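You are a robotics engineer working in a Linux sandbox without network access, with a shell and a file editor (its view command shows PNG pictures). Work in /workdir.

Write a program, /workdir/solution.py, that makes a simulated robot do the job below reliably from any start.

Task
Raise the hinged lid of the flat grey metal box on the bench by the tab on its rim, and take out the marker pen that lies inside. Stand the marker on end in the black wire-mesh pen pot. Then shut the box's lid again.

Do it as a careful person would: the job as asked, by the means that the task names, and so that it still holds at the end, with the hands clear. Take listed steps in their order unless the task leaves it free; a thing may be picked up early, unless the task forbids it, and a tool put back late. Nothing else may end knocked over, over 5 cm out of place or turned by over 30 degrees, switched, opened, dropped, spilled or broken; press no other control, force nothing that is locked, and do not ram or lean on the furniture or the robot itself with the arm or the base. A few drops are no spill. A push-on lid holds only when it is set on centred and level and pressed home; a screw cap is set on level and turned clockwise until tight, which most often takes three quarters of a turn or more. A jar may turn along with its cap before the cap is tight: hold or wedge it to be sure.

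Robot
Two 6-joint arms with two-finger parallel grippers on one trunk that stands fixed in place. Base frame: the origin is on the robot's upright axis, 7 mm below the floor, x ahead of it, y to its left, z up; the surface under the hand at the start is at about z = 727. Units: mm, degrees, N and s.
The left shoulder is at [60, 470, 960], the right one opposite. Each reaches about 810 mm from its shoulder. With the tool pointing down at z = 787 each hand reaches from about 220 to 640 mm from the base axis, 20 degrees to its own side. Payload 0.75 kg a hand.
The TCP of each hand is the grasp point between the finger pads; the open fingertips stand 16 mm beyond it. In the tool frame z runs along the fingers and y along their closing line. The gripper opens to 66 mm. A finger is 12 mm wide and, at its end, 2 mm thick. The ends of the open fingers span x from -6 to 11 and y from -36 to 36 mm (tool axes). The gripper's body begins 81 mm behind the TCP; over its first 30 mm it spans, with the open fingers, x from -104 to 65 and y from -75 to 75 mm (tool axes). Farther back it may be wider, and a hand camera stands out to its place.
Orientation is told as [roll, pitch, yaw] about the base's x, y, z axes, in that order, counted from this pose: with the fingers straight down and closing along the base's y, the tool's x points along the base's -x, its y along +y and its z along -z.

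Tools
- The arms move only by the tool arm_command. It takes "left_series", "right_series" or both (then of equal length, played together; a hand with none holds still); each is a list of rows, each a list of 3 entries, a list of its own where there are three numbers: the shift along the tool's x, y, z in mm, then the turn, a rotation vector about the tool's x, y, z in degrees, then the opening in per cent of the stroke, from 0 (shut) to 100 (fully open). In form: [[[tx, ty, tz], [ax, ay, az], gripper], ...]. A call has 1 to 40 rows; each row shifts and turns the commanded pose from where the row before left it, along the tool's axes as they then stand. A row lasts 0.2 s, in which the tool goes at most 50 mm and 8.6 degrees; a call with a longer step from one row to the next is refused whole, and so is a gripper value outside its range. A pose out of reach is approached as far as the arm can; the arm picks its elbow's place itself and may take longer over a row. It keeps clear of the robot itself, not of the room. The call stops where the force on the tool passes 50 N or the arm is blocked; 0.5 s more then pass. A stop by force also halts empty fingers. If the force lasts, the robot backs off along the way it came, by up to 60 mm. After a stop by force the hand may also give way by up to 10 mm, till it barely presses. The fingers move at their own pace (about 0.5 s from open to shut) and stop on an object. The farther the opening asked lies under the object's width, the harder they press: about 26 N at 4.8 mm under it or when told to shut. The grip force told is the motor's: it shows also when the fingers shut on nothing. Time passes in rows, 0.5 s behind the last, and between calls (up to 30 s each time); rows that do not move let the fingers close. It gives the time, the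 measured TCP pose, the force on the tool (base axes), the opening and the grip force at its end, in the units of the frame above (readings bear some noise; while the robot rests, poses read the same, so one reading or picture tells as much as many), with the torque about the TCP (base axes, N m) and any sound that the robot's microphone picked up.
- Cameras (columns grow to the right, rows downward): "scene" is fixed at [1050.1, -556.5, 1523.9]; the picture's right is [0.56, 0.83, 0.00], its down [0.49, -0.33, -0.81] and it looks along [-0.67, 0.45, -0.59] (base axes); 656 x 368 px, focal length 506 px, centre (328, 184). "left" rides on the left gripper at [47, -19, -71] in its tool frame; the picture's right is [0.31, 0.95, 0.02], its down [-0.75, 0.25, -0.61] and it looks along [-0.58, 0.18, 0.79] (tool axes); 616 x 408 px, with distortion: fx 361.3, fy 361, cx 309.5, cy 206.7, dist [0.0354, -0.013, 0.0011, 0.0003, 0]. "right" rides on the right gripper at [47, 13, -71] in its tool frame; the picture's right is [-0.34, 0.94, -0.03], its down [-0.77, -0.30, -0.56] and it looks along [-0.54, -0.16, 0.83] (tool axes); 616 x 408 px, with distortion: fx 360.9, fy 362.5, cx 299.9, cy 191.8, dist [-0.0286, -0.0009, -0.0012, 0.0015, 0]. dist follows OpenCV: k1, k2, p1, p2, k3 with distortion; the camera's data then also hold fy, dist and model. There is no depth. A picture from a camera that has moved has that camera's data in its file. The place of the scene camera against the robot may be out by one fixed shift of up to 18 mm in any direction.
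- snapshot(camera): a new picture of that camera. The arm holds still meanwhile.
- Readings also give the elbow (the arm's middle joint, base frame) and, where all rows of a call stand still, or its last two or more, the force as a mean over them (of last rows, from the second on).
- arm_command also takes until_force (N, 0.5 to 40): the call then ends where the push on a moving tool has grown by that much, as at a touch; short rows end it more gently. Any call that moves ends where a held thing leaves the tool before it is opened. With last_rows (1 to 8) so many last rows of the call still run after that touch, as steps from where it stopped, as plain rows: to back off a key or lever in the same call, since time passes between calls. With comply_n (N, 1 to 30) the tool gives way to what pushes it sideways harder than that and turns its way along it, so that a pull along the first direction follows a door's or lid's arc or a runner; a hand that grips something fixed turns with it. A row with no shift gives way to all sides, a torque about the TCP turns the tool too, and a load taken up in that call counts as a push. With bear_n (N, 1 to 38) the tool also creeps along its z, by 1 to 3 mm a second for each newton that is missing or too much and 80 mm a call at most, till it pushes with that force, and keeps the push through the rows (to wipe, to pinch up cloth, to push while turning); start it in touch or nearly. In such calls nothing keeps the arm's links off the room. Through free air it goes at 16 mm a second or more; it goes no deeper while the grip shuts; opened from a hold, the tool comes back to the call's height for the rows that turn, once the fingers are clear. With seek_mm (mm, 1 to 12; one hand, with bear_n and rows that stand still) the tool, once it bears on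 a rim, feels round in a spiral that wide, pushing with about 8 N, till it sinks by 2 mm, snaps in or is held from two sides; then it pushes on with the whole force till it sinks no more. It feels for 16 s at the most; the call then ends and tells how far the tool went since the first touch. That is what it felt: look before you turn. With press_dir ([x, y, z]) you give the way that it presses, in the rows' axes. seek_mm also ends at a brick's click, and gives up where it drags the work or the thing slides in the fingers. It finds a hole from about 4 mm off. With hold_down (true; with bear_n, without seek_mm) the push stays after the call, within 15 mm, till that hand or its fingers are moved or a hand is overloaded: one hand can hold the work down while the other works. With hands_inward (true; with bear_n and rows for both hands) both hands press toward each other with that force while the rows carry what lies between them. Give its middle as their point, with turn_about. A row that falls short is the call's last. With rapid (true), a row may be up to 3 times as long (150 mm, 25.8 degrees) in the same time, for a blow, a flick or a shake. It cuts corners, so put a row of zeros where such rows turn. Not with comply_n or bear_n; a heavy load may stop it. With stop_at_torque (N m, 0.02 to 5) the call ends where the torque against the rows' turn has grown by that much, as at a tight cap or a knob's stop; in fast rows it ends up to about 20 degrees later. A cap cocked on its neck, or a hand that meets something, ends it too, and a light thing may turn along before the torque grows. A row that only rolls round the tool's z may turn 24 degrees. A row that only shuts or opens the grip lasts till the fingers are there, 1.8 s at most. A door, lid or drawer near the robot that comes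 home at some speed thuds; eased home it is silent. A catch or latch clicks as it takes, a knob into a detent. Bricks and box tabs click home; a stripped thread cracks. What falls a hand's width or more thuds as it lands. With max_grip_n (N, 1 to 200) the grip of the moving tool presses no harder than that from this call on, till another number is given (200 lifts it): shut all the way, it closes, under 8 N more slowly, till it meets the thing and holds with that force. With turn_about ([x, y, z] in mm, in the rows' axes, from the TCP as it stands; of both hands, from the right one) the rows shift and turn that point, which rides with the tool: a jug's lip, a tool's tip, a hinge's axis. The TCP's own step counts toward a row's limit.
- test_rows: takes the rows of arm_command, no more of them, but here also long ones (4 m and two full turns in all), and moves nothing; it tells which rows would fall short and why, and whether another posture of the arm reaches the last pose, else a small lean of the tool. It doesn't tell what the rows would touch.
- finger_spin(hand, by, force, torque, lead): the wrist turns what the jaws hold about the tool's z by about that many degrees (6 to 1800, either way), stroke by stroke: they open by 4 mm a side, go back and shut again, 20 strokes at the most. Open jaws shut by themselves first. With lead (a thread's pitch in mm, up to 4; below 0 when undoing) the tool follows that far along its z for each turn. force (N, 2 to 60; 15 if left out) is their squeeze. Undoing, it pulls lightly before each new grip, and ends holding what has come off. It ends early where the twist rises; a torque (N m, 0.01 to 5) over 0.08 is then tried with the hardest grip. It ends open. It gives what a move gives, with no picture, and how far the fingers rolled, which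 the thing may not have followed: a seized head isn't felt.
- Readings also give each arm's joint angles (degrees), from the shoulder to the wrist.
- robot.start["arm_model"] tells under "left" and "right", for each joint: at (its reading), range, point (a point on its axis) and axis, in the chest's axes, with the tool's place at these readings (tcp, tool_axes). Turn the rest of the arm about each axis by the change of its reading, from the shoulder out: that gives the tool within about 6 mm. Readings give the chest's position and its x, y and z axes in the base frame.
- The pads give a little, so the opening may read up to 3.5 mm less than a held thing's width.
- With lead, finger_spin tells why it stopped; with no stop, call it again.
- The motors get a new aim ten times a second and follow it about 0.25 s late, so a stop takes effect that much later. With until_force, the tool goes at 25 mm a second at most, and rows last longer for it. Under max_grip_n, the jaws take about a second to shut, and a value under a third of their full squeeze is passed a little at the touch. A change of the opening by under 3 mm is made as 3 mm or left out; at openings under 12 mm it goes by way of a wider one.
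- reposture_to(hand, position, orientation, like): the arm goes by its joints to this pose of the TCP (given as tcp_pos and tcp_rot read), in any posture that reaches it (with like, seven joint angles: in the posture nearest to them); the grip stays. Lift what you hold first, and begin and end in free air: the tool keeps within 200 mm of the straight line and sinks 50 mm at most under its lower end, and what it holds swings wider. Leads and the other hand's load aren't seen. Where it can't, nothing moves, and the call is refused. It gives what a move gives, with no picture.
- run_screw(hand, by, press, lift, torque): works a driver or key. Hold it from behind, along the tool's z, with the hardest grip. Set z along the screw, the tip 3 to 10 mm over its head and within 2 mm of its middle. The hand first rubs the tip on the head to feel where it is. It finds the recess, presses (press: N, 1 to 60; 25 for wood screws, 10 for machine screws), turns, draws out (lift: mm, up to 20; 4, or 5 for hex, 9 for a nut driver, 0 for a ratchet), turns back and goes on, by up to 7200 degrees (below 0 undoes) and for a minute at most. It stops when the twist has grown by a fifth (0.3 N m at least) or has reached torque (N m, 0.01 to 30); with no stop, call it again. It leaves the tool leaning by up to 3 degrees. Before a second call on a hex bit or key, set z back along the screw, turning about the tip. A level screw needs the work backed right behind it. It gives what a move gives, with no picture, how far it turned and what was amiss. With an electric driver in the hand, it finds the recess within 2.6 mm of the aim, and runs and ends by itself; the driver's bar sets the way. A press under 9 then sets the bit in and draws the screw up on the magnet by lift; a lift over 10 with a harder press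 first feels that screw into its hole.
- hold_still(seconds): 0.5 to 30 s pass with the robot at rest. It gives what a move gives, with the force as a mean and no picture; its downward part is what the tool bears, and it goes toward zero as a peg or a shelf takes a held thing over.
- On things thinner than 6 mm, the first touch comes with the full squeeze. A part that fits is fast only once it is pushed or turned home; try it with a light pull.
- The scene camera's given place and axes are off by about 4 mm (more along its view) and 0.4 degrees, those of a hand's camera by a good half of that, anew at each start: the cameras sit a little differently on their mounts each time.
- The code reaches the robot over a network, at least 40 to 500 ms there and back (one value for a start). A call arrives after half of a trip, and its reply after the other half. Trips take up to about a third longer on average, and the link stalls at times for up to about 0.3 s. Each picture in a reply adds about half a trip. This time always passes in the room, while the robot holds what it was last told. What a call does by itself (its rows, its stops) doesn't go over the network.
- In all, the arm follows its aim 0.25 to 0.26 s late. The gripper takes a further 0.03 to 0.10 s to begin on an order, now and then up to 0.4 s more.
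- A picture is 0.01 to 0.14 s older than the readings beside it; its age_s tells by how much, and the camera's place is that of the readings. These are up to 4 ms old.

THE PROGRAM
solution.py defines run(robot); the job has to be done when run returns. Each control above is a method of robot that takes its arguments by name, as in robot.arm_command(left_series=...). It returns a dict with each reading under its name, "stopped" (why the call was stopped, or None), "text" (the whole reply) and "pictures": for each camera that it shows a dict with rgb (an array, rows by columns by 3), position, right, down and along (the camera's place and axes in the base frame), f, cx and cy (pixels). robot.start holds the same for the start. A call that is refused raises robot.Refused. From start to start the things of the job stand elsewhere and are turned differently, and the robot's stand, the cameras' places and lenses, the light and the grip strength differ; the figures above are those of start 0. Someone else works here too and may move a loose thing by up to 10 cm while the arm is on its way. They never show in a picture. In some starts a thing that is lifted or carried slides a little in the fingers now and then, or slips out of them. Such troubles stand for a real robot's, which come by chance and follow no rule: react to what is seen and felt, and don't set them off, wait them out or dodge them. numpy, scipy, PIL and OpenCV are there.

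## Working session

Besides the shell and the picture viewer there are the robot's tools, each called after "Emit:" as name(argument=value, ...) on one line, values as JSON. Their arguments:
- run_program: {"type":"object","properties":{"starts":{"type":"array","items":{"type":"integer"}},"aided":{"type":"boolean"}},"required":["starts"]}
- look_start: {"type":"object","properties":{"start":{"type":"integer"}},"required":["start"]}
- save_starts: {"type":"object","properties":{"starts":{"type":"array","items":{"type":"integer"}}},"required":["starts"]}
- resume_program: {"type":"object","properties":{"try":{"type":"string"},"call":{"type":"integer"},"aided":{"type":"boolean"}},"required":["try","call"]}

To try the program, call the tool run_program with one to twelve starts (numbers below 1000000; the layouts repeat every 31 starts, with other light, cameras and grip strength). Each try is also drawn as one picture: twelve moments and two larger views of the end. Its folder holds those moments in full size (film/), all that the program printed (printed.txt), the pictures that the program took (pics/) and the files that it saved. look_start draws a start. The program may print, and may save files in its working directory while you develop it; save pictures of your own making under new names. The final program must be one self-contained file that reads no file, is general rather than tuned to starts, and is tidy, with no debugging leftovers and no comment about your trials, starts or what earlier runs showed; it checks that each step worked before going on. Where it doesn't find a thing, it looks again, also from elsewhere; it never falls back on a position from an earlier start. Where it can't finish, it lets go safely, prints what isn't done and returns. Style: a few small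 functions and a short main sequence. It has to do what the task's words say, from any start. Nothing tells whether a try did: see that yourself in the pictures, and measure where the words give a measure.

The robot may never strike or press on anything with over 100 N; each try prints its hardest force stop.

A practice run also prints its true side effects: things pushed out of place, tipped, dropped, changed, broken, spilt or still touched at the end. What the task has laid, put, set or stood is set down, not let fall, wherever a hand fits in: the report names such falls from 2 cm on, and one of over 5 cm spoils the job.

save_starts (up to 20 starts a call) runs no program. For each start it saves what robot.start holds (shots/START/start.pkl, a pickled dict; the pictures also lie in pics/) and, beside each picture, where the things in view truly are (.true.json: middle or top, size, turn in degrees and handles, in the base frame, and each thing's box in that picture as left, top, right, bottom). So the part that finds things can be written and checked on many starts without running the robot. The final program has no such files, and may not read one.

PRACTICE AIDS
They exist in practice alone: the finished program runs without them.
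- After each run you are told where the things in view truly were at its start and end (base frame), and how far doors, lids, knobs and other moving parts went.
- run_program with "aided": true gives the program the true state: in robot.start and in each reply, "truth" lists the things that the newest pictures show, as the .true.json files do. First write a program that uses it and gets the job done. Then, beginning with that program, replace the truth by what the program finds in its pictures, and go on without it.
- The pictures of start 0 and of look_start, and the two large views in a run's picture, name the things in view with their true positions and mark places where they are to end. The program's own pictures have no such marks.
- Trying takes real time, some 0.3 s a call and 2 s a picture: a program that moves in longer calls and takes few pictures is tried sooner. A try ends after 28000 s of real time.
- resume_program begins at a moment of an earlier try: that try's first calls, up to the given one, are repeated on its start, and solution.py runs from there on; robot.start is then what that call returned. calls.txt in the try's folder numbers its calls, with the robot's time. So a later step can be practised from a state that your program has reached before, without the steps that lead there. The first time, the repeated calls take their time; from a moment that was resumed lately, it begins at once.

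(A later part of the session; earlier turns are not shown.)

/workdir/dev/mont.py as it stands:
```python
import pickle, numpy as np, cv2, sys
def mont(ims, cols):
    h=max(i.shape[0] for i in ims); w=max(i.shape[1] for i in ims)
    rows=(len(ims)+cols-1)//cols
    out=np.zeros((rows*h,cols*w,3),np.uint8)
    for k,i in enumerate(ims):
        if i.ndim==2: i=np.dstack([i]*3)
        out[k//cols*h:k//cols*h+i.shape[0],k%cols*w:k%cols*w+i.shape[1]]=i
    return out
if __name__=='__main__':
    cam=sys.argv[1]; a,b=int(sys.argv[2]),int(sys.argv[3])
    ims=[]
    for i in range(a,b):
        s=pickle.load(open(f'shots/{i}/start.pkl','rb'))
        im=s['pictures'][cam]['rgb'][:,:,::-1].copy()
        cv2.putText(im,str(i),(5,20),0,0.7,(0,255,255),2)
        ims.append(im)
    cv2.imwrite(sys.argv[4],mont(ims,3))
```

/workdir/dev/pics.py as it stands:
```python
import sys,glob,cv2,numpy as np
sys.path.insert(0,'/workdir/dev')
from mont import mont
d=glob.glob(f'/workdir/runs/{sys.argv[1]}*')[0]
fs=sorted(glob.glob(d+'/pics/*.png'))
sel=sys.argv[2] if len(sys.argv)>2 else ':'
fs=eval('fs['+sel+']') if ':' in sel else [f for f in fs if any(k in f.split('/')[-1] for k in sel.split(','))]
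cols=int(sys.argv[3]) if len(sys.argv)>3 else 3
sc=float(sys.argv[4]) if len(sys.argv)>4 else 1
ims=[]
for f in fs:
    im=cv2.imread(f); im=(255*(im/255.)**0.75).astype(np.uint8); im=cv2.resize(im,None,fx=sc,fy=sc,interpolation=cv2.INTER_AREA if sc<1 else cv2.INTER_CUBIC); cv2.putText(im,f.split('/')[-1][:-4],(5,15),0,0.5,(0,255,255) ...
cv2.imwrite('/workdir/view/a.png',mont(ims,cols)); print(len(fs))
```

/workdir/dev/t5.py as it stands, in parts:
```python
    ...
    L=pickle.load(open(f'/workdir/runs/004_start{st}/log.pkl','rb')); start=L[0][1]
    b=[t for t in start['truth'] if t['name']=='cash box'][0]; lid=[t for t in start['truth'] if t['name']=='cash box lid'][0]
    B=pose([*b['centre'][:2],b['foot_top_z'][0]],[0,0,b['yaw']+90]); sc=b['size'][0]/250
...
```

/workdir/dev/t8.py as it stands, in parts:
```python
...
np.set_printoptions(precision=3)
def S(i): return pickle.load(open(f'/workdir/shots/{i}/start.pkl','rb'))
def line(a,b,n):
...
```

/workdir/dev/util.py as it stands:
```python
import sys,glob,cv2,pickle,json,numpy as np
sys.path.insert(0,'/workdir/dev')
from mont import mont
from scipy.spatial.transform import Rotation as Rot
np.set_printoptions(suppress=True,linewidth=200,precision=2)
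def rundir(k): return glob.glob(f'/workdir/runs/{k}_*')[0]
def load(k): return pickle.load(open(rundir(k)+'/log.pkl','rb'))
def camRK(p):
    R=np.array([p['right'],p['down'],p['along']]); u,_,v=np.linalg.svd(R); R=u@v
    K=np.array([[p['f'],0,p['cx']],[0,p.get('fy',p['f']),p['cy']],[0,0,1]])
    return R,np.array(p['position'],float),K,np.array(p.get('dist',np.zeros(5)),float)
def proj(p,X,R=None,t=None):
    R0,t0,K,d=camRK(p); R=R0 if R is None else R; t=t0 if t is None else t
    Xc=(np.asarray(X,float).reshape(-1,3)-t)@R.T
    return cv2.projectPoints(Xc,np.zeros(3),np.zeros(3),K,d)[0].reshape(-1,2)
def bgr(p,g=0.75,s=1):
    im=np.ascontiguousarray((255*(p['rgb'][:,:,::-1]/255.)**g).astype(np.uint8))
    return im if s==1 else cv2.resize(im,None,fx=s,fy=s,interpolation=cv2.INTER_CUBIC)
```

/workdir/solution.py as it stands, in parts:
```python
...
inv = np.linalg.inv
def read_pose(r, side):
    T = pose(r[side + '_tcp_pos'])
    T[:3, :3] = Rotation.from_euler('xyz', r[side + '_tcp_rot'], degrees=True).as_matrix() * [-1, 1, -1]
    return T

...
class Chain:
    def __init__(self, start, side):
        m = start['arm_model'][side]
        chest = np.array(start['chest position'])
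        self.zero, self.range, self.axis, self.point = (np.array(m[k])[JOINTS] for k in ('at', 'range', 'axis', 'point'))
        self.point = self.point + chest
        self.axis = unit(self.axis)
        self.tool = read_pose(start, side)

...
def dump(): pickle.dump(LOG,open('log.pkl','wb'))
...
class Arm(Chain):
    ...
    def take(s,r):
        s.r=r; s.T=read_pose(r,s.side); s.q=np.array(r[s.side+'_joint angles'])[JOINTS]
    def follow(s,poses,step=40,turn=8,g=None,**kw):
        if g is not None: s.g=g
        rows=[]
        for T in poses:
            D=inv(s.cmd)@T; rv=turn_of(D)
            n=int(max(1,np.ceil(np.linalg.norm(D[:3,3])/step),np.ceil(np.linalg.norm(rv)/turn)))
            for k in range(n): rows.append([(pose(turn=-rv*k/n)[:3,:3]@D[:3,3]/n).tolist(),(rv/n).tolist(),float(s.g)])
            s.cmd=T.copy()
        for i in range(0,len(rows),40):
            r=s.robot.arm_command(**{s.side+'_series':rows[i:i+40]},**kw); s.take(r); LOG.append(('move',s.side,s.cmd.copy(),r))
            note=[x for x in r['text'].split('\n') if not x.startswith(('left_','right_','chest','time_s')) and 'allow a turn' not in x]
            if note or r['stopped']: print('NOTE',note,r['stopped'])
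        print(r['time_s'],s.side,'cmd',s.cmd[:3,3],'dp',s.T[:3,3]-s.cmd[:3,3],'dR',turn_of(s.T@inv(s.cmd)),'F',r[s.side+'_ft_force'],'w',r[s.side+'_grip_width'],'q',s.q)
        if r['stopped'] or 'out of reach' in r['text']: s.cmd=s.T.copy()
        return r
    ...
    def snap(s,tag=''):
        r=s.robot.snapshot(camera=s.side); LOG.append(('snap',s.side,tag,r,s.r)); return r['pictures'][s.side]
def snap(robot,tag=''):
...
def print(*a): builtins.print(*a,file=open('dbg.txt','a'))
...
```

```bash
cd /workdir; mkdir -p src; cat > src/a_geom.py <<'E'
"""Take the marker out of the lidded box, stand it in the pen pot and shut the box."""
from collections import namedtuple
from itertools import product

import cv2
import numpy as np
from numpy.linalg import inv, norm
from scipy.linalg import block_diag

# Nominal sizes in mm. The box's axes: x toward the hinge, y along it, z up from the bench.
BODY = (-84, -125, 0), (84, 125, 53)
LID = (-84, -125, 53.3), (84, 125, 79)
TAB = (-97.6, -34.5, 53.4), (-84, 34.5, 59.7)
HINGE = (86, 0, 53.3)
LID_OPEN = 105
POT_RADIUS, POT_HEIGHT = 40, 98
TRUNK = (-200, -620, 772), (175, 620, 835)
UP = np.array([0., 0., 1.])


class Failed(Exception):
    """A step could not be done."""


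# ---------------------------------------------------------------- geometry

def pose(shift=(0, 0, 0), turn=(0, 0, 0), about=(0, 0, 0)):
    """Transform that turns (rotation vector, degrees) about a point and then shifts."""
    T = np.eye(4)
    T[:3, :3] = cv2.Rodrigues(np.radians(np.array(turn, float)))[0]
    T[:3, 3] = np.add(shift, about) - T[:3, :3] @ about
    return T


def frame(origin, z, y):
    """Pose with the given z axis, and its y axis as near to y as can be."""
    T, x = pose(origin), unit(np.cross(y, z))
    T[:3, :3] = np.c_[x, np.cross(unit(z), x), unit(z)]
    return T


def turn_of(T):
    return np.degrees(cv2.Rodrigues(T[:3, :3])[0].ravel())


def apply(T, points):
    return np.asarray(points, float) @ T[:3, :3].T + T[:3, 3]


def unit(v):
    return np.asarray(v, float) / norm(v, axis=-1, keepdims=True)


def outline(corners, spacing):
    """Edge samples along a polyline; each is a point and a second one just beyond it."""
    samples, corners = [], np.array(corners, float)
    for a, b in zip(corners, corners[1:]):
        n = max(1, round(norm(b - a) / spacing))
        samples += [a + np.outer([t, t + 0.01], b - a) / n for t in np.arange(n) + 0.5]
    return np.array(samples)


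def rim(block, level, spacing):
    """Edge samples round the bottom (level 0) or top (level 1) of a block."""
    (x0, y0, _), (x1, y1, _) = block
    z = block[level][2]
    return outline([(x0, y0, z), (x1, y0, z), (x1, y1, z), (x0, y1, z), (x0, y0, z)], spacing)


def distance(points, block):
    """Signed distance of points from a block."""
    d = np.maximum(block[0] - points, points - block[1])
    return norm(np.maximum(d, 0), axis=-1) + np.minimum(d.max(-1), 0)


def hidden(points, eye, block):
    """Which points a block hides from the eye, or shows only at a grazing angle."""
    way = unit(eye - points) + 1e-9
    a, b = (np.subtract(block[0], 1) - points) / way, (np.add(block[1], 1) - points) / way
    return np.maximum(np.minimum(a, b).max(-1), 8) < np.maximum(a, b).min(-1)


E
cat > src/b_shapes.py <<'E'
# ---------------------------------------------------------------- shapes of the things

def box_pose(s):
    x, y, yaw = s['box']
    return pose((x, y, s['bench'][0]), (0, 0, yaw)) @ np.diag([*s['box size']] * 3 + [1])


def lid_pose(s, angle=None):
    return box_pose(s) @ pose(turn=(0, s['lid'][0] if angle is None else angle, 0), about=HINGE)


def box_blocks(s):
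    return [(box_pose(s), BODY), (lid_pose(s), LID), (lid_pose(s), TAB)]


LID_EDGES = np.concatenate([rim(LID, 1, 9), rim(LID, 0, 14), rim(TAB, 1, 6)])
BODY_EDGES = rim(BODY, 1, 9)


def shut_box(s):
    return apply(lid_pose(s), LID_EDGES)


def open_box(s):
    return np.concatenate([shut_box(s), apply(box_pose(s), BODY_EDGES)])


def finger(sign, width, length, margin=0):
    """Corners of a finger in tool axes: four at its tip, and four so far behind it."""
    return np.array([[(x, sign * (width / 2 + y), 16 - back)
                      for x in (-3 - 0.35 * back - margin, 7 + 0.19 * back + margin)
                      for y in (0.11 * back - margin, 1.7 + 0.48 * back + margin)]
                     for back in (-margin, length)])


def finger_edges(width):
    edges = []
    for sign in (-1, 1):
        tip, root = finger(sign, width, 36)
        edges += [outline([root[0], tip[0], tip[2], root[2]], 3), outline([tip[3], root[3]], 3)]
    return np.concatenate(edges)


E
cat > src/c_vision.py <<'E'
# ---------------------------------------------------------------- seeing

class View:
    """A picture with its lens, its edges by direction, and its camera's pose for a given state."""
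    DIRECTIONS = 12

    def __init__(self, picture, camera):
        self.camera, self.rgb = camera, picture['rgb']
        self.focal = np.array([picture['f'], picture.get('fy', picture['f'])])
        self.centre = np.array([picture['cx'], picture['cy']])
        self.lens = picture.get('dist', np.zeros(5))
        self.free = np.pad(np.ones(np.subtract(self.rgb.shape[:2], 6), np.uint8), 3)
        self.tone = cv2.GaussianBlur(np.log(self.rgb.astype(np.float32) + 25), (0, 0), 0.9)
        gx, gy = cv2.Sobel(self.tone, -1, 1, 0) / 8, cv2.Sobel(self.tone, -1, 0, 1) / 8
        self.slopes = np.dstack([(gx * gx).mean(2), (gx * gy).mean(2), (gy * gy).mean(2)])
        xx, xy, yy = cv2.split(cv2.GaussianBlur(self.slopes, (0, 0), 0.8))
        level = cv2.GaussianBlur(np.sqrt(xx + yy), (0, 0), 5) + 0.004
        self.edges = [(((yy - xx) * np.cos(a) - 2 * xy * np.sin(a) - 0.6 * (xx + yy)) / (1.6 * level ** 2))
                      .clip(0, 1).astype(np.float32)
                      for a in np.arange(self.DIRECTIONS) * 2 * np.pi / self.DIRECTIONS]
        self.spread = {}

    def project(self, points):
        """Pixels of points given in the camera's axes."""
        xy = points[..., :2] / np.maximum(points[..., 2:], 1)
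        r2 = np.minimum((xy ** 2).sum(-1, keepdims=True), 2)
        k1, k2, p1, p2, _ = self.lens
        bent = xy * (1 + k1 * r2 + k2 * r2 ** 2 + 2 * xy.clip(-2, 2) @ [[p2], [p1]]) + r2 * [p2, p1]
        return bent * self.focal + self.centre

    def cover(self, points):
        """Leave out what a convex body (camera's axes) covers."""
        cv2.fillConvexPoly(self.free, cv2.convexHull(self.project(points).astype(np.int32)), 0)

    def index(self, pixels):
        x, y = np.moveaxis(np.rint(pixels.clip(0, np.subtract(self.free.shape[::-1], 1))).astype(int), -1, 0)
        return y, x

    def support(self, samples, reach, unseen=0.3):
        """For each edge sample, how well (0 to 1) an edge of its direction shows within reach pixels."""
        if reach not in self.spread:
            disc = cv2.getStructuringElement(cv2.MORPH_ELLIPSE, (2 * reach + 1,) * 2)
            self.spread[reach] = np.array([cv2.GaussianBlur(cv2.dilate(e * self.free, disc), (0, 0), 0.6 * reach)
                                           for e in self.edges])
        pixels = self.project(samples)
        way = pixels[..., 1, :] - pixels[..., 0, :]
        kind = np.rint(np.arctan2(way[..., 1], way[..., 0]) * self.DIRECTIONS / np.pi).astype(int)
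        y, x = self.index(pixels[..., 0, :])
        return np.where(self.free[y, x], self.spread[reach][kind % self.DIRECTIONS, y, x], unseen)

    def nearest_edges(self, samples, reach):
        """The edge pixel across each sample, and the edge's normal weighted by its trustworthiness."""
        pixels, each = self.project(samples), np.arange(len(samples))
        normal = unit(pixels[:, 1] - pixels[:, 0] + 1e-9) @ [[0, 1], [-1, 0]]
        steps = np.arange(-reach, reach + 0.1, 0.25)
        line = (pixels[:, :1].clip(-99, 9999) + steps[:, None] * normal[:, None]).astype(np.float32)
        xx, xy, yy = cv2.split(cv2.remap(self.slopes, line, None, cv2.INTER_CUBIC))
        nx, ny = normal.T[:, :, None]
        strength = np.sqrt(np.maximum(5 * (xx * nx * nx + 2 * xy * nx * ny + yy * ny * ny) - 4 * (xx + yy), 0))
        best = (strength * np.exp(-0.7 * (steps / reach) ** 2)).argmax(1)
        usable = self.free[self.index(line)].all(1) & (np.abs(steps[best]) < reach)
        blur = 1 + 0.5 * self.focal[0] / np.maximum(samples[:, 0, 2], 30)
        return line[each, best], normal * (usable * np.minimum(strength[each, best] / 0.03, 1) / blur)[:, None]


Fit = namedtuple('Fit', 'score mean cov')


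class World:
    """Gaussian belief about the things and about the errors of the arms and cameras."""

    def __init__(self):
        self.slots, self.mean, self.cov = {}, np.zeros(0), np.zeros((0, 0))
        self.random = np.random.default_rng(0)

    def assume(self, name, mean, spread):
        """Set some values anew, independent of all that is known."""
        if name not in self.slots:
            self.slots[name] = slice(len(self.mean), len(self.mean) + len(spread))
            self.mean, self.cov = np.r_[self.mean, spread], block_diag(self.cov, np.diag(spread))
        slot = self.slots[name]
        self.mean[slot], self.cov[slot], self.cov[:, slot] = mean, 0, 0
        self.loosen(name, spread)

    def loosen(self, name, spread):
        self.cov[self.slots[name], self.slots[name]] += np.diag(np.square(spread))

    def state(self, values=None):
        return {name: (self.mean if values is None else values)[slot].copy() for name, slot in self.slots.items()}

    def fit(self, view, shape, occluders=box_blocks, tries=4000):
        """Match a shape's edges to a view: the belief that would follow, and the share of edges found."""
        self.assume('wobble', 0, [0.5] * 3 + [0.1] * 3)
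        root = np.linalg.cholesky(self.cov + 1e-10 * np.eye(len(self.mean)))

        def seen(z):
            s = self.state(self.mean + root @ z)
            return apply(inv(view.camera(s)), shape(s))

        def linearise(z):
            s = self.state(self.mean + root @ z)
            points, eye = shape(s)[:, 0], view.camera(s)[:3, 3]
            shown = np.ones(len(points), bool)
            for T, block in occluders(s):
                shown &= ~hidden(apply(inv(T), points), apply(inv(T), eye), block)
            samples = seen(z)
            return samples[shown], np.array([seen(z + e / 100) - samples for e in np.eye(len(z))])[:, shown] * 100

        fits = []
        for z in self.search(view, *linearise(np.zeros(len(root))), tries):
            for reach in (6, 3, 2):
                samples, slope = linearise(z)
                z, samples, information = self.refine(view, samples, slope, z, reach)
            found = view.support(samples, 1, np.nan)
            score = np.nansum(found) / max(np.isfinite(found).sum(), 25) - 0.004 * z @ z
            fits.append(Fit(score, self.mean + root @ z, root @ inv(information) @ root.T))
        return max(fits, key=lambda fit: fit.score)

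    def search(self, view, samples, slope, tries):
        """Coarse to fine random search over the belief; gives the few best deviations from it."""
        thin = len(samples) // 120 + 1
        samples, slope = samples[::thin], slope[:, ::thin]
        moves = view.project(samples[:, 0] + slope[:, :, 0] / 100) - view.project(samples[:, 0])
        moves = moves.clip(-2, 2).reshape(len(slope), -1) * 100 / np.sqrt(len(samples))
        modes, size, _ = np.linalg.svd(moves, full_matrices=False)
        modes, size = modes[:, :8], size[:8] + 1e-6
        slope = np.tensordot(modes.T, slope, 1)

        def rate(z, reach):
            return view.support(samples + np.tensordot(z, slope, 1), reach).mean(-1) - 0.004 * (z ** 2).sum(-1)

        z = self.random.normal(size=(tries, len(size))) * np.minimum(size / 4, 1.2)
        for reach, keep in ((10, 80), (5, 40), (3, 16), (1, 6)):
            z = z[np.argsort(-rate(z, reach))[:keep]]
            for _ in range(6):
                near = z[:, None] + self.random.normal(size=(keep, 16, len(size))) * np.minimum(reach / size, 1) / 2
                near[:, 0] = z
                z = near[np.arange(keep), rate(near, reach).argmax(1)]
        return z[np.argsort(-rate(z, 1))[:3]] @ modes.T

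    @staticmethod
    def refine(view, samples, slope, z, reach):
        """Draw the samples onto the nearest edges by robust least squares."""
        edge, normal = view.nearest_edges(samples, reach)
        for _ in range(4):
            pixels = view.project(samples[:, 0])
            miss = ((pixels - edge) * normal).sum(-1)
            J = ((view.project(samples[:, 0] + slope[:, :, 0] / 100) - pixels) * normal).sum(-1) * 100
            weighted = J / (1 + (2 * miss) ** 2)
            information = weighted @ J.T + np.eye(len(z))
            step = -np.linalg.solve(information, weighted @ miss + z)
            z, samples = z + step, samples + np.tensordot(step, slope, 1)
        return z, samples, information

    def accept(self, fit, least=0.5):
        if fit.score >= least:
            self.mean, self.cov = fit.mean, fit.cov
        return fit.score >= least


def camera_pose(picture):
    return frame(picture['position'], picture['along'], picture['down'])


def scene_view(picture):
    given = camera_pose(picture)
    return View(picture, lambda s: given @ pose(*s['scene camera'].reshape(2, 3)))


E
cat > src/d_arm.py <<'E'
# ---------------------------------------------------------------- moving

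HAND = np.array([*product((-30, 30), (-75, -25, 25, 75), (-81, -111)), *product((-104, -60), (-25, 25), (-90, -140)),
                 *product((62,), (-30, 30), (-68, -95)), *product((-35, 35), (-35, 35), (-160, -230))], float)


class Arm:
    """One arm. Poses are true ones: the joint errors in the belief are allowed for."""
    JOINTS = [0, 1, 3, 4, 5, 6]
    PLAY = np.array([[-0.15, -1.1, -0.5, -0.2, -0.25, -0.25], [0.15, 0.6, 0.45, 0.2, 0.25, 0.25]])
    STROKE = 66

    def __init__(self, robot, world, side):
        self.robot, self.world, self.side = robot, world, side
        model = robot.start['arm_model'][side]
        self.zero, self.range, self.axes, points = (np.array(model[key])[self.JOINTS]
                                                    for key in ('at', 'range', 'axis', 'point'))
        self.points = points + robot.start['chest position']
        self.rest = pose(robot.start[side + '_tcp_pos'])
        self.rest[:3, :3] = frame((0, 0, 0), model['tool_axes'][2], model['tool_axes'][1])[:3, :3]
        self.mount = inv(self.rest) @ camera_pose(robot.start['pictures'][side])
        self.command, self.opening = self.rest, self.STROKE
        self.note(robot.start)
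        world.assume(side + ' joints', 0, [1, 1, 1, 2, 2, 2.5])
        world.assume(side + ' sag', 0, [0, 0.4, 0.5, 0.6, 0.6, 0])
        world.assume(side + ' camera', 0, [2] * 3 + [0.3] * 3)

    def note(self, reply):
        self.joints = np.array(reply[self.side + '_joint angles'])[self.JOINTS]
        self.width = reply[self.side + '_grip_width']

    def forward(self, q):
        """Tool pose and Jacobian (per degree) at these joint angles."""
        T, axes, points = np.eye(4), [], []
        for axis, point, angle in zip(self.axes, self.points, q - self.zero):
            axes.append(T[:3, :3] @ axis)
            points.append(apply(T, point))
            T = T @ pose(turn=axis * angle, about=point)
        T = T @ self.rest
        return T, np.hstack([np.radians(np.cross(axes, T[:3, 3] - points)), axes]).T

    def error(self, q, s):
        """By how much the links stand off the motors' angles."""
        return s[self.side + ' joints'] - s[self.side + ' sag'] * self.forward(q)[1][2] / 9

    def angles(self, s=None):
        return self.joints + self.error(self.joints, s or self.world.state())

    def tool(self):
        return self.forward(self.angles())[0]

    def solve(self, T, q):
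        """Joint angles near q that reach T, or None. A straight wrist may miss the turn by a little."""
        weight = np.array([1, 1, 1, 2, 2, 2])
        for count in range(30):
            now, J = self.forward(q)
            miss, J = np.r_[T[:3, 3] - now[:3, 3], turn_of(T @ inv(now))] * weight, J * weight[:, None]
            if norm(miss[:3]) < 0.1 and norm(miss[3:]) < (0.2 if count < 4 else 3):
                return q
            step = np.linalg.solve(J.T @ J + 0.1 * np.eye(6), J.T @ miss)
            q = (q + step / max(1, np.abs(step).max() / 25)).clip(self.range[:, 0] + 6, self.range[:, 1] - 6)
        return None

    def trace(self, poses, q=None):
        """Joint angles along a series of poses, or None."""
        path = [self.angles() if q is None else q]
        for T in poses:
            path.append(self.solve(T, path[-1]))
            if path[-1] is None:
                return None
        return path[1:]

    def drive(self, path, pace=40, **options):
        """Go through joint angles at pace mm a row, leading each joint by its play against friction."""
        s, q, rows = self.world.state(), self.joints, []
        now, J = self.forward(q)
        lead = np.r_[self.command[:3, 3] - now[:3, 3], turn_of(self.command @ inv(now))]
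        lead = np.linalg.solve(J.T @ J + 0.01 * np.eye(6), J.T @ lead).clip(*(self.PLAY + [[-0.6], [0.6]]))
        for goal in path:
            goal = goal - self.error(goal, s)
            speed = max(np.abs(goal - q).max() / 6, *(max(norm(v[:3]) / pace, norm(v[3:]) / 6)
                                                      for v in (self.forward(p)[1] @ (goal - q) for p in (q, goal))))
            count = int(speed) + 1
            for step in [(goal - q) / count] * count:
                q = q + step
                lead = (lead + 4 * step).clip(np.minimum(self.PLAY[0], lead), np.maximum(self.PLAY[1], lead))
                rows += self.rows_to(self.forward(q + lead)[0])
        return self.send(rows, **options)

    def rows_to(self, T):
        change, self.command = inv(self.command) @ T, T
        shift, turn = change[:3, 3], turn_of(change)
        n = int(max(norm(shift) / 49, norm(turn) / 8.4)) + 1
        return [[apply(pose(turn=-turn * k / n), shift / n).tolist(), (turn / n).tolist(),
                 100 * self.opening / self.STROKE] for k in range(n)]

    def send(self, rows, **options):
        """Play rows; tells whether all of them ran."""
        for first in range(0, len(rows), 40):
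            reply = self.robot.arm_command(**{self.side + '_series': rows[first:first + 40]}, **options)
            self.note(reply)
            if reply['stopped'] or 'out of reach' in reply['text']:
                self.command = self.forward(self.joints)[0]
                return False
        return True

    def grip(self, opening, **options):
        self.opening = opening
        self.send(self.rows_to(self.command) * 2, **options)

    def slide(self, T, pace=20, within=None):
        """Go straight to T; with within (mm), correct until the tool is that near."""
        for _ in range(5):
            path = self.trace(between(self.tool(), T))
            if path is None or not self.drive(path, pace):
                raise Failed(f'the {self.side} arm did not get through')
            if within is None or norm(self.tool()[:3, 3] - T[:3, 3]) < within:
                return

    def view(self, picture=None):
        """What the hand's camera shows now, less the fingers."""
        picture = picture or self.robot.snapshot(camera=self.side)['pictures'][self.side]
        q = self.joints

        def mount(s):
            return self.mount @ pose(*s[self.side + ' camera'].reshape(2, 3))

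        def tool(s):
            return self.forward(q + self.error(q, s))[0] @ pose(*s['wobble'].reshape(2, 3))

        view = View(picture, lambda s: tool(s) @ mount(s))
        for sign in (-1, 1):
            view.cover(apply(inv(mount(self.world.state())), finger(sign, self.width, 60, 1).reshape(-1, 3)))
        return view

    def calibrate_camera(self):
        """Find where the camera sits from the look of the open fingers."""
        edges = finger_edges(self.width)
        view = View(self.robot.start['pictures'][self.side],
                    lambda s: self.mount @ pose(*s[self.side + ' camera'].reshape(2, 3)))
        self.world.accept(self.world.fit(view, lambda s: edges, lambda s: []), 0.4)


def between(A, B):
    """Poses along the straight way from A to B."""
    shift, turn = B[:3, 3] - A[:3, 3], turn_of(B @ inv(A))
    n = int(max(norm(shift) / 15, norm(turn) / 5)) + 1
    return [pose(shift * k / n, turn * k / n, A[:3, 3]) @ A for k in range(1, n + 1)]


E
cat > dev/wrap.py <<'E'


# ---- development recorder
import pickle as _pickle, time as _time, traceback as _tb, os as _os
np.set_printoptions(suppress=True, linewidth=250, precision=1)
_OUT = _os.environ.get('DEVOUT', '.')
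def dbg(*a):
    with open(_OUT + '/dbg.txt', 'a') as f: print(*a, file=f)
class _Rec:
    def __init__(s, robot): s._r = robot; s.start = robot.start; s.Refused = robot.Refused; s.log = [('start', {}, robot.start)]
    def __getattr__(s, name):
        def call(**kw):
            r = getattr(s._r, name)(**kw); s.log.append((name, kw, r)); n = len(s.log) - 1
            note = [x for x in r['text'].split('\n') if not x.startswith(('left_', 'right_', 'chest', 'time_s', 'taken')) and 'allow a turn' not in x]
            if name == 'arm_command':
                side = 'left' if 'left_series' in kw else 'right'
                dbg(n, r['time_s'], side, len(kw[side + '_series']), 'p', r[side + '_tcp_pos'], 'q', np.delete(r[side + '_joint angles'], 2).round().astype(int).tolist(), 'F', np.round(r[side + '_ft_force']).astype(int).tolist(), 'w', r[side + '_grip_width'], r[side + '_finger_force'], *(['NOTE', note, r['stopped']] if note or r['stopped'] else []))
            elif note: dbg(n, name, note)
            if name == 'snapshot':
                for t in r.get('truth', []):
                    if 'marker' in t['name']: dbg('   T', {k: v for k, v in t.items() if k != 'box'})
                    if t['name'] == 'cash box lid': dbg('   T lid', t['now'], t['pivot'])
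            return r
        return call
_run, _fit = run, World.fit
_REC = [None]; _N = [0]
def _fit2(self, view, shape, occluders=box_blocks, *a, **k):
    t0 = _time.process_time(); fit = _fit(self, view, shape, occluders, *a, **k); s = self.state(fit.mean); n = len(_REC[0].log) - 1; _N[0] += 1
    dbg(n, 'FIT', _N[0], shape.__name__, '%.2f' % fit.score, *[f'{k}={s[k].round(3 if "size" in k else 1).tolist()}' for k in s if not k.startswith(('left', 'right', 'scene', 'wobble')) and (k == 'bench' or k.split()[0] in shape.__name__.replace('box', 'box lid'))], '%.1fs' % (_time.process_time() - t0))
    E = shape(s); eye = view.camera(s)[:3, 3]; shown = np.ones(len(E), bool)
    for T, block in occluders(s): shown &= ~hidden(apply(inv(T), E[:, 0]), apply(inv(T), eye), block)
    E = apply(inv(view.camera(s)), E[shown]); im = np.ascontiguousarray((255 * (view.rgb[:, :, ::-1] / 255.) ** .75).astype(np.uint8))
    for p, q in zip(view.project(E[:, 0]), view.support(E, 1, np.nan)):
        if np.isfinite(q): cv2.circle(im, tuple(int(v) for v in p.round()), 1, (0, int(255 * q), int(255 * (1 - q))), -1)
    cv2.putText(im, '%d %s %.2f' % (n, shape.__name__, fit.score), (5, im.shape[0] - 8), 0, .7, (0, 255, 255), 2)
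    cv2.imwrite(_OUT + '/fit%03d.jpg' % _N[0], im)
    return fit
World.fit = _fit2
def run(robot):
    rec = _REC[0] = _Rec(robot)
    try: _run(rec)
    except Exception: dbg(_tb.format_exc()); print(_tb.format_exc()[-400:])
    finally:
        if _OUT == '.': _pickle.dump(rec.log, open('log.pkl', 'wb'))
E
cat > dev/exp1.py <<'E'
HOME = np.array([15, -20, 95, 0, 90, 15.])

def look_pose(arm, target, way, distance, roll):
    cam = frame(np.array(target) - unit(way) * distance, way, [np.cos(np.radians(roll)), np.sin(np.radians(roll)), 0]) @ pose(turn=(-6, 0, 0))
    return cam @ inv(arm.mount)

def tab_hold(s, angle, gap=3):
    L = lid_pose(s, angle); B = box_pose(s)
    z = unit(B[:3, :3] @ [.36, -.79, -.5]); inward = unit(L[:3, 0])
    T = frame((0, 0, 0), z, np.cross(inward, z))
    T[:3, 3] = apply(L, (TAB[1][0] - gap, TAB[1][1] - 18, 56.5)) - apply(T, (-3 - .35 * 8, 0, 8))
    return T

def run(robot):
    w = World()
    w.assume('wobble', 0, [0.5] * 3 + [0.1] * 3)
    L, R = Arm(robot, w, 'left'), Arm(robot, w, 'right')
    w.assume('scene camera', 0, [10] * 3 + [0.5] * 3)
    w.assume('bench', 722, [12]); w.assume('box size', 1, [0.06]); w.assume('lid', 0, [0.01]); w.assume('box', (410, 0, 0), [80, 130, 15])
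    L.calibrate_camera(); R.calibrate_camera()
    w.accept(w.fit(scene_view(robot.start['pictures']['scene']), shut_box, tries=20000), .4)
    R.drive([HOME])
    for tgt, way, d, roll in [((0, 0, 79), (.25, -.3, -1), 380, -90), ((-40, 0, 79), (.5, -.4, -1), 260, -20)]:
        s = w.state()
        q = L.solve(look_pose(L, apply(box_pose(s), tgt), way, d, roll), L.angles()); dbg(q)
        L.drive([q]); w.accept(w.fit(L.view(), shut_box))
    T = pose((0, 0, 70)) @ tab_hold(w.state(), 0, 25)
    q = L.solve(T, np.array([55, 20, 120, 0, -20, 90.])); dbg(q)
    L.drive([q]); w.accept(w.fit(L.view(), shut_box))
    L.opening = 45
    L.slide(tab_hold(w.state(), 0, 22), within=2); w.accept(w.fit(L.view(), shut_box))
    L.slide(tab_hold(w.state(), 0), 5, within=1.5); w.accept(w.fit(L.view(), shut_box))
    robot.snapshot(camera='scene')
    L.grip(24)
    a0 = 0
    for a in (20, 45, 70, 90, 103):
        L.drive(L.trace([tab_hold(w.state(), x) for x in np.linspace(a0, a, 7)[1:]]), 10); a0 = a
        dbg('miss', apply(inv(lid_pose(w.state(), a)), L.tool()[:3, 3]) - apply(inv(lid_pose(w.state(), a)), tab_hold(w.state(), a)[:3, 3]))
        L.view()
        if a in (20, 70):
            L.grip(50); robot.snapshot(camera='scene'); L.grip(24)
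    L.grip(50)
    L.slide(tab_hold(w.state(), 103, 45)); L.view()
    w.assume('lid', 105, [3])
    for arm, tgt, way, d, roll in [(L, (0, 0, 30), (.4, -.3, -1), 360, -90), (R, (0, 0, 30), (.4, .4, -1), 360, 90)]:
        q = arm.solve(look_pose(arm, apply(box_pose(w.state()), tgt), way, d, roll), HOME); dbg(q)
        arm.drive([q]); w.accept(w.fit(arm.view(), open_box)); arm.drive([HOME])
    robot.snapshot(camera='scene')
E
cat src/[a-d]_*.py dev/exp1.py dev/wrap.py > solution.py; python3 -c "
import pickle,numpy as np
s=pickle.load(open('shots/0/start.pkl','rb')); import sys; sys.path.insert(0,'dev'); import kin
print(kin.read_pose(s,'left')[:3,:3].T.round(4).tolist(), s['arm_model']['left']['tool_axes'])"
```

```text
[[-1.0, 0.0017, 0.0087], [0.0019, 0.9999, 0.0122], [-0.0087, 0.0122, -0.9999]] [[-1.0, 0.0014, 0.0079], [0.0015, 0.9999, 0.0126], [-0.0079, 0.0126, -0.9999]]
```

Emit:
run_program(starts=[0], aided=true)

```text
start 0: the program ran to its end; ended at 34 s after 21 calls; force stops 0; side effects: cash box lid is still touched; picture: runs/006_start0/film.png
truly, at the start (base frame, mm): cash box lid middle [415.0, 23.0, 800.0], turned to -0.0 degrees (shut 0.0, open 105.0); pen pot top [349.0, -207.0, 731.0], turned -8.0 degrees; cash box middle [419.0, 23.0, 753.0], turned -87.0 degrees; pen pot middle [349.0, -207.0, 776.0], turned -8.0 degrees; orange carrying handle middle [462.0, -368.0, 797.0], turned to -0.0 degrees (shut 0.0, open 95.0); craft case lid middle [453.0, -374.0, 786.0], turned to -0.0 degrees (shut 0.0, open 112.0); orange clasp middle [407.0, -405.0, 770.0], turned to -0.0 degrees (shut 0.0, open 80.0); craft case middle [452.0, -375.0, 753.0], turned -56.0 degrees; card trimming middle [583.0, -278.0, 729.0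], turned 71.0 degrees; beige film offcut middle [573.0, -304.0, 727.0], its own corners [[564.0, -291.0, 727.0], [570.0, -320.0, 727.0], [583.0, -317.0, 727.0], [577.0, -288.0, 727.0]], 100% lying open; coral blossom sprig middle [699.0, -10.0, 765.0], turned -11.0 degrees; card trimming middle [600.0, -265.0, 729.0], turned 36.0 degrees; piece of cardboard middle [688.0, 228.0, 728.0], turned -89.0 degrees; white blossom sprig middle [719.0, 65.0, 764.0], turned 57.0 degrees; pink film offcut middle [580.0, -335.0, 727.0], its own corners [[573.0, -328.0, 727.0], [576.0, -344.0, 727.0], [587.0, -342.0, 727.0], [583.0, -326.0, 727.0]], 100% lying open; card trimming middle [599.0, -302.0, 729.0], turned -15.0 degrees
truly, at the end (base frame, mm): cash box lid middle [452.0, 20.0, 852.0], turned to 40.7 degrees (shut 0.0, open 105.0); marker pen middle [421.0, 18.0, 740.0], turned -86.0 degrees; pen pot top [349.0, -207.0, 731.0], turned -8.0 degrees; cash box middle [421.0, 18.0, 753.0], turned -86.0 degrees; pen pot middle [349.0, -207.0, 776.0], turned -8.0 degrees; coral blossom sprig middle [699.0, -10.0, 765.0], turned -11.0 degrees; orange carrying handle middle [462.0, -368.0, 797.0], turned to -0.0 degrees (shut 0.0, open 95.0); white blossom sprig middle [719.0, 65.0, 764.0], turned 57.0 degrees; craft case lid middle [453.0, -374.0, 786.0], turned to -0.0 degrees (shut 0.0, open 112.0); cream flower tub middle [728.0, 34.0, 772.0], turned -66.0 degrees; orange clasp middle [407.0, -405.0, 770.0], turned to -0.0 degrees (shut 0.0, open 80.0); lobed leaf sprig middle [747.0, -19.0, 802.0], turned -13.0 degrees; piece of cardboard middle [688.0, 228.0, 728.0], turned -89.0 degrees; long foliage bunch middle [739.0, 8.0, 747.0], turned -66.0 degrees; short foliage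 bunch middle [748.0, 76.0, 742.0], turned -66.0 degrees; card trimming middle [583.0, -278.0, 729.0], turned 71.0 degrees
truly, parts that move: cash box lid turns from 0 (shut) to 105 (open) degrees: -0 at the start, -0 to 40.7 on the way, 40.7 at the end; orange carrying handle turns from 0 (shut) to 95 (open) degrees: -0 at the start, -0 to -0 on the way, -0 at the end; craft case lid turns from 0 (shut) to 112 (open) degrees: -0 at the start, -0 to -0 on the way, -0 at the end; orange clasp turns from 0 (shut) to 80 (open) degrees: -0 at the start, -0 to -0 on the way, -0 at the end
e 533, in run
    try: _run(rec)
         ~~~~^^^^^
  File "solution.py", line 481, in run
    L.drive(L.trace([tab_hold(w.state(), x) for x in np.linspace(a0, a, 7)[1:]]), 10); a0 = a
    ~~~~~~~^^^^^^^^^^^^^^^^^^^^^^^^^^^^^^^^^^^^^^^^^^^^^^^^^^^^^^^^^^^^^^^^^^^^^^^^^^
  File "solution.py", line 373, in drive
    for goal in path:
                ^^^^
TypeError: 'NoneType' object is not iterable
```

```bash
cd /workdir; cat $(ls -d runs/* | tail -1)/dbg.txt | cut -c1-250
```

```text
0 FIT 1 <lambda> 0.88 bench=[722.0] 0.5s
0 FIT 2 <lambda> 0.87 bench=[722.0] 0.4s
0 FIT 3 shut_box 0.77 bench=[722.1] box size=[1.0] lid=[0.0] box=[412.2, 27.7, 2.7] 0.7s
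1 3.9 right 8 p [343.7, -395.5, 1147.2] q [14, -20, 95, 1, 90, 14] F [13, 3, 9] w 65.9 0.1
[ 60.2  26.7  51.3 -21.4 107.2 -51.5]
2 8.5 left 20 p [348.9, 104.4, 1077.7] q [60, 27, 51, -21, 107, -52] F [-9, 18, -10] w 65.9 0.1
   T lid -0.0 [503.0, 27.0, 779.0]
3 FIT 4 shut_box 0.95 bench=[719.4] box size=[0.994] lid=[-0.0] box=[413.4, 19.7, 2.9] 0.7s
[53.7 18.9 87.   9.9 69.1 12.4]
4 13.3 left 17 p [309.6, 68.5, 948.5] q [54, 19, 86, 12, 67, 15] F [11, -17, 1] w 65.9 0.0
   T lid -0.0 [503.0, 27.0, 779.0]
5 FIT 5 shut_box 0.77 bench=[728.6] box size=[0.988] lid=[-0.0] box=[409.8, 23.3, 3.1] 0.6s
[ 61.2  21.9 127.9  -2.2 -29.8  78.5]
6 18.1 left 17 p [303.2, 38.5, 867.2] q [61, 22, 128, 1, -33, 80] F [2, -3, 7] w 65.9 0.1
   T lid -0.0 [503.0, 27.0, 779.0]
7 FIT 6 shut_box 0.81 bench=[728.3] box size=[0.986] lid=[0.0] box=[410.9, 25.2, 2.9] 0.6s
8 20.4 left 5 p [304.8, 35.9, 797.1] q [60, 35, 126, -2, -44, 82] F [-7, 8, 9] w 45.1 0.0
9 21.2 left 1 p [306.5, 37.1, 794.4] q [60, 36, 126, -1, -45, 82] F [-5, 8, 9] w 45.1 0.0
   T lid -0.0 [503.0, 27.0, 779.0]
10 FIT 7 shut_box 0.47 bench=[728.1] box size=[0.982] lid=[0.0] box=[412.1, 23.3, 2.9] 0.6s
11 23.3 left 4 p [325.0, 36.9, 796.0] q [57, 36, 124, -5, -43, 84] F [-8, 10, 7] w 45.1 0.0
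   T lid -0.0 [503.0, 27.0, 779.0]
12 FIT 8 shut_box 0.48 bench=[727.2] box size=[0.982] lid=[-0.0] box=[412.1, 23.4, 2.9] 0.6s
   T lid -0.0 [503.0, 27.0, 779.0]
14 25.6 left 2 p [325.8, 35.7, 797.0] q [57, 36, 123, -6, -43, 84] F [-7, 8, 7] w 25.4 8.0
15 27.2 left 11 p [325.5, 39.7, 810.6] q [57, 33, 124, -6, -40, 90] F [-3, 4, -2] w 22.4 3.8 NOTE ['stopped in row 4 (left hand): the held thing left the tool; the commanded pose is now the measured one'] stopped in row 4 (left hand): the held thing 
miss [  5.4   3.1 -46.9]
   T lid 4.0 [503.0, 27.0, 779.0]
17 28.6 left 2 p [325.7, 39.7, 810.7] q [57, 33, 124, -6, -40, 90] F [1, -1, 1] w 50.2 0.0 NOTE ['heard: thud'] None
   T lid -0.0 [503.0, 27.0, 779.0]
19 29.8 left 2 p [325.8, 39.8, 810.7] q [57, 33, 124, -6, -40, 90] F [1, 1, 3] w 24.8 1.5
20 33.6 left 16 p [371.8, 36.0, 917.7] q [50, 19, 118, -33, -22, 156] F [-3, 1, -9] w 24.6 0.8
miss [ 0.3  0.1 -2.9]
   T lid 40.7 [506.0, 24.0, 779.0]
   T {'name': 'marker pen', 'centre': [421.0, 18.0, 740.0], 'size': [135.0, 20.0, 18.0], 'yaw': -86.0, 'tilt': 0, 'foot_top_z': [731.0, 749.0]}
Traceback (most recent call last):
  File "solution.py", line 533, in run
    try: _run(rec)
         ~~~~^^^^^
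  File "solution.py", line 481, in run
    L.drive(L.trace([tab_hold(w.state(), x) for x in np.linspace(a0, a, 7)[1:]]), 10); a0 = a
    ~~~~~~~^^^^^^^^^^^^^^^^^^^^^^^^^^^^^^^^^^^^^^^^^^^^^^^^^^^^^^^^^^^^^^^^^^^^^^^^^^
  File "solution.py", line 373, in drive
    for goal in path:
                ^^^^
TypeError: 'NoneType' object is not iterable
```

```bash
cd /workdir; python3 dev/pics.py 006 4:13
```

```text
8
```

View /workdir/view/a.png

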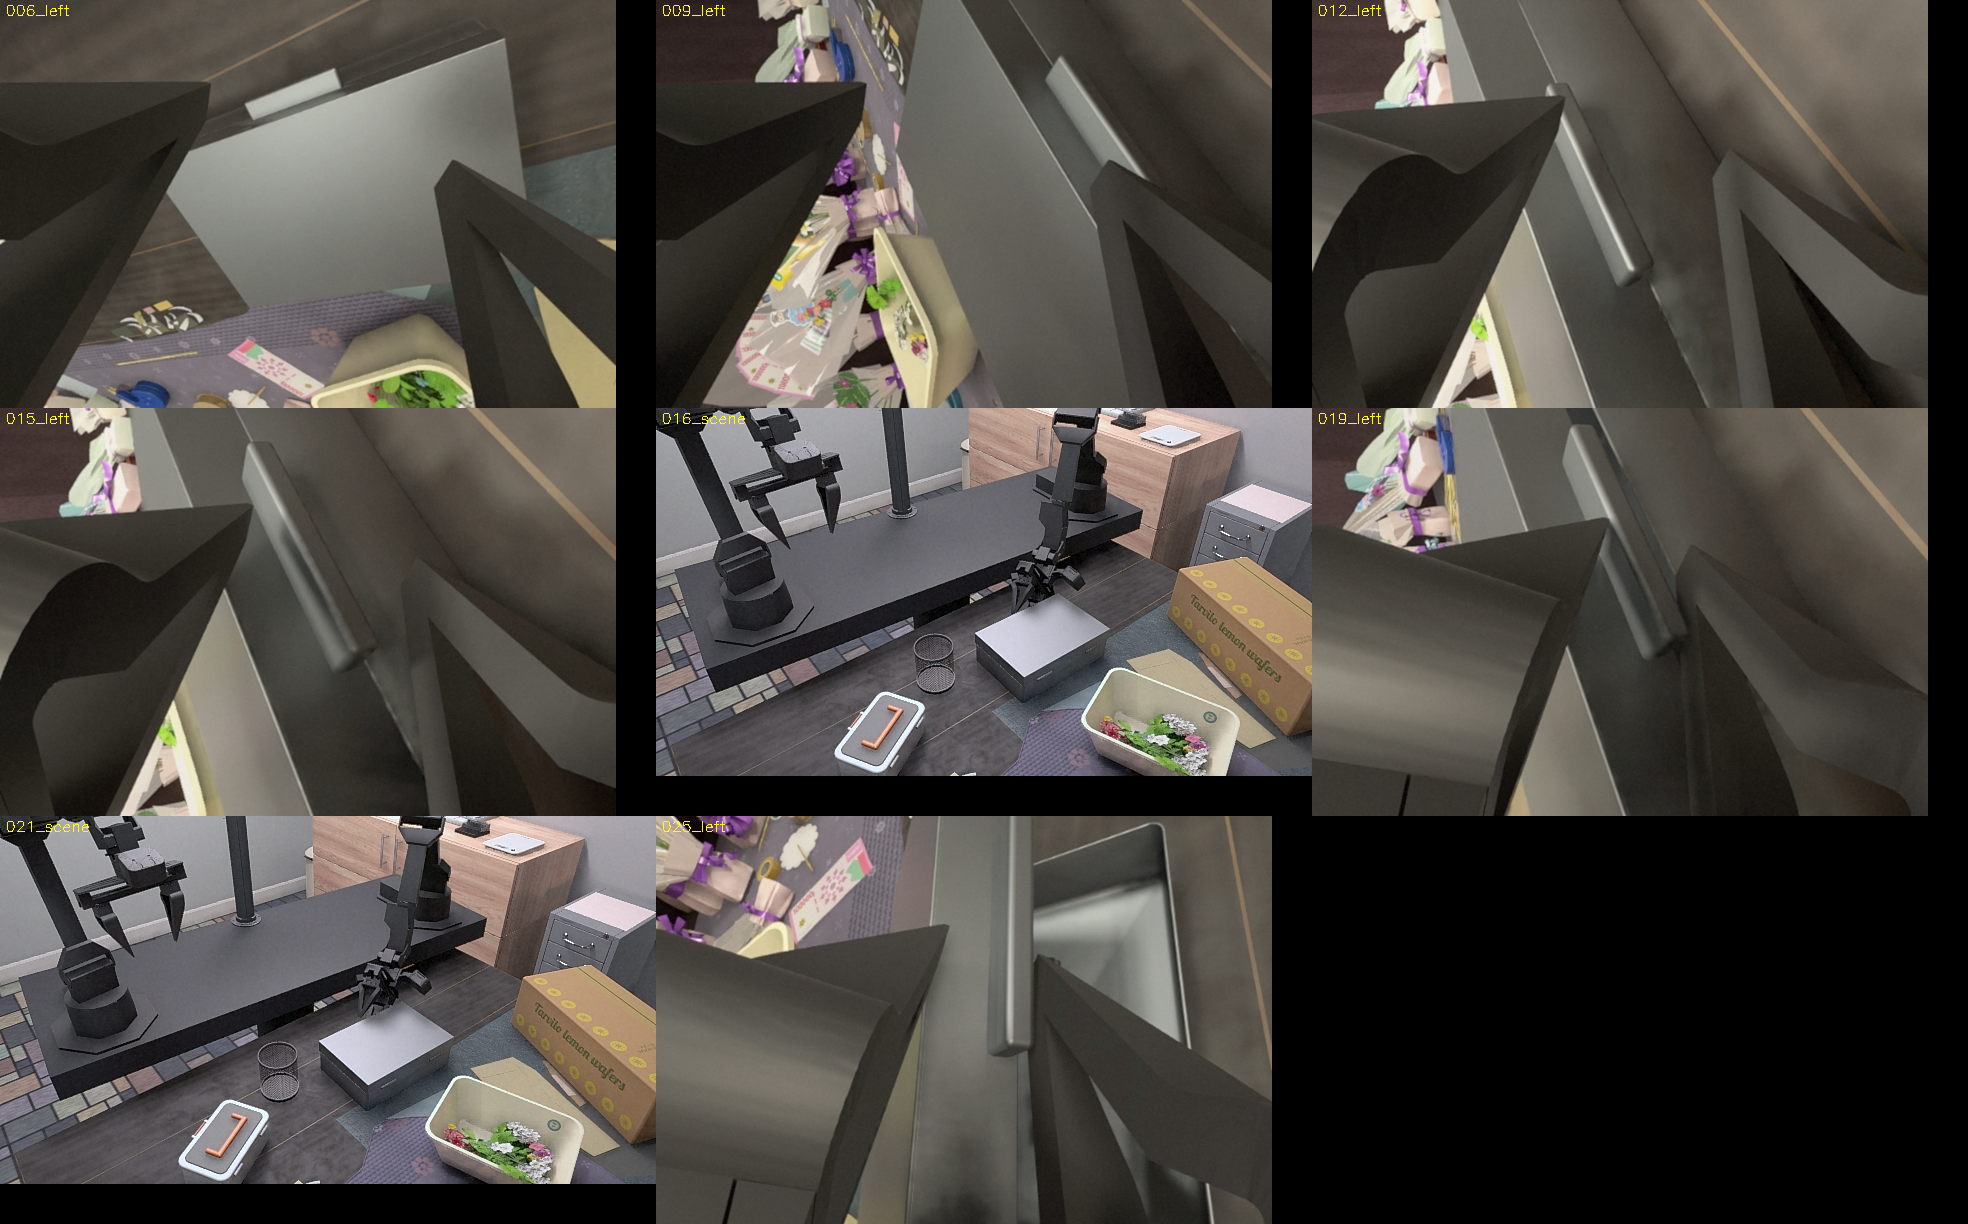

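```bash
cd /workdir; cat > dev/t10.py <<'E'
from util import *
from kin import read_pose, apply, inv, pose
from scipy.optimize import least_squares
def S(i): return pickle.load(open(f'/workdir/shots/{i}/start.pkl','rb'))
s=S(37); p=s['pictures']['scene']; T=read_pose(s,'right')
# rectify onto the tool's x-z plane
xs=np.arange(-140,110,.3); zs=np.arange(-200,50,.3); X,Z=np.meshgrid(xs,zs)
def rect(s,side,ax):
    p=s['pictures']['scene']; T=read_pose(s,side)
    P=np.stack([X,0*X,Z] if ax=='x' else [0*X,X,Z],-1).reshape(-1,3)
    R,t,K,d=camRK(p); c=(apply(T,P)-t)@R.T@K.T; m=(c[:,:2]/c[:,2:]).reshape(*X.shape,2).astype(np.float32)
    im=cv2.remap(bgr(p,.5),m,None,cv2.INTER_CUBIC)
    for x in range(-140,110,20): cv2.line(im,(int((x+140)/.3),0),(int((x+140)/.3),2000),(0,200,200)); cv2.putText(im,str(x),(int((x+140)/.3)+2,820),0,.45,(0,0,255))
    for z in range(-200,50,20): cv2.line(im,(0,int((z+200)/.3)),(2000,int((z+200)/.3)),(0,200,200)); cv2.putText(im,str(z),(0,int((z+200)/.3)-2),0,.45,(0,0,255))
    print(apply(inv(T),t),apply(inv(T),s['pictures'][side]['position']))
    return im
cv2.imwrite('/workdir/view/a.png',mont([rect(S(37),'right','x'),rect(S(22),'left','y')],2))
E
python3 dev/t10.py
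```

```text
[ -40.3 -514.3 -217.5] [ 51.3  15.6 -69. ]
[-509.7  -11.4 -263.4] [ 53.5 -11.7 -73.4]
```

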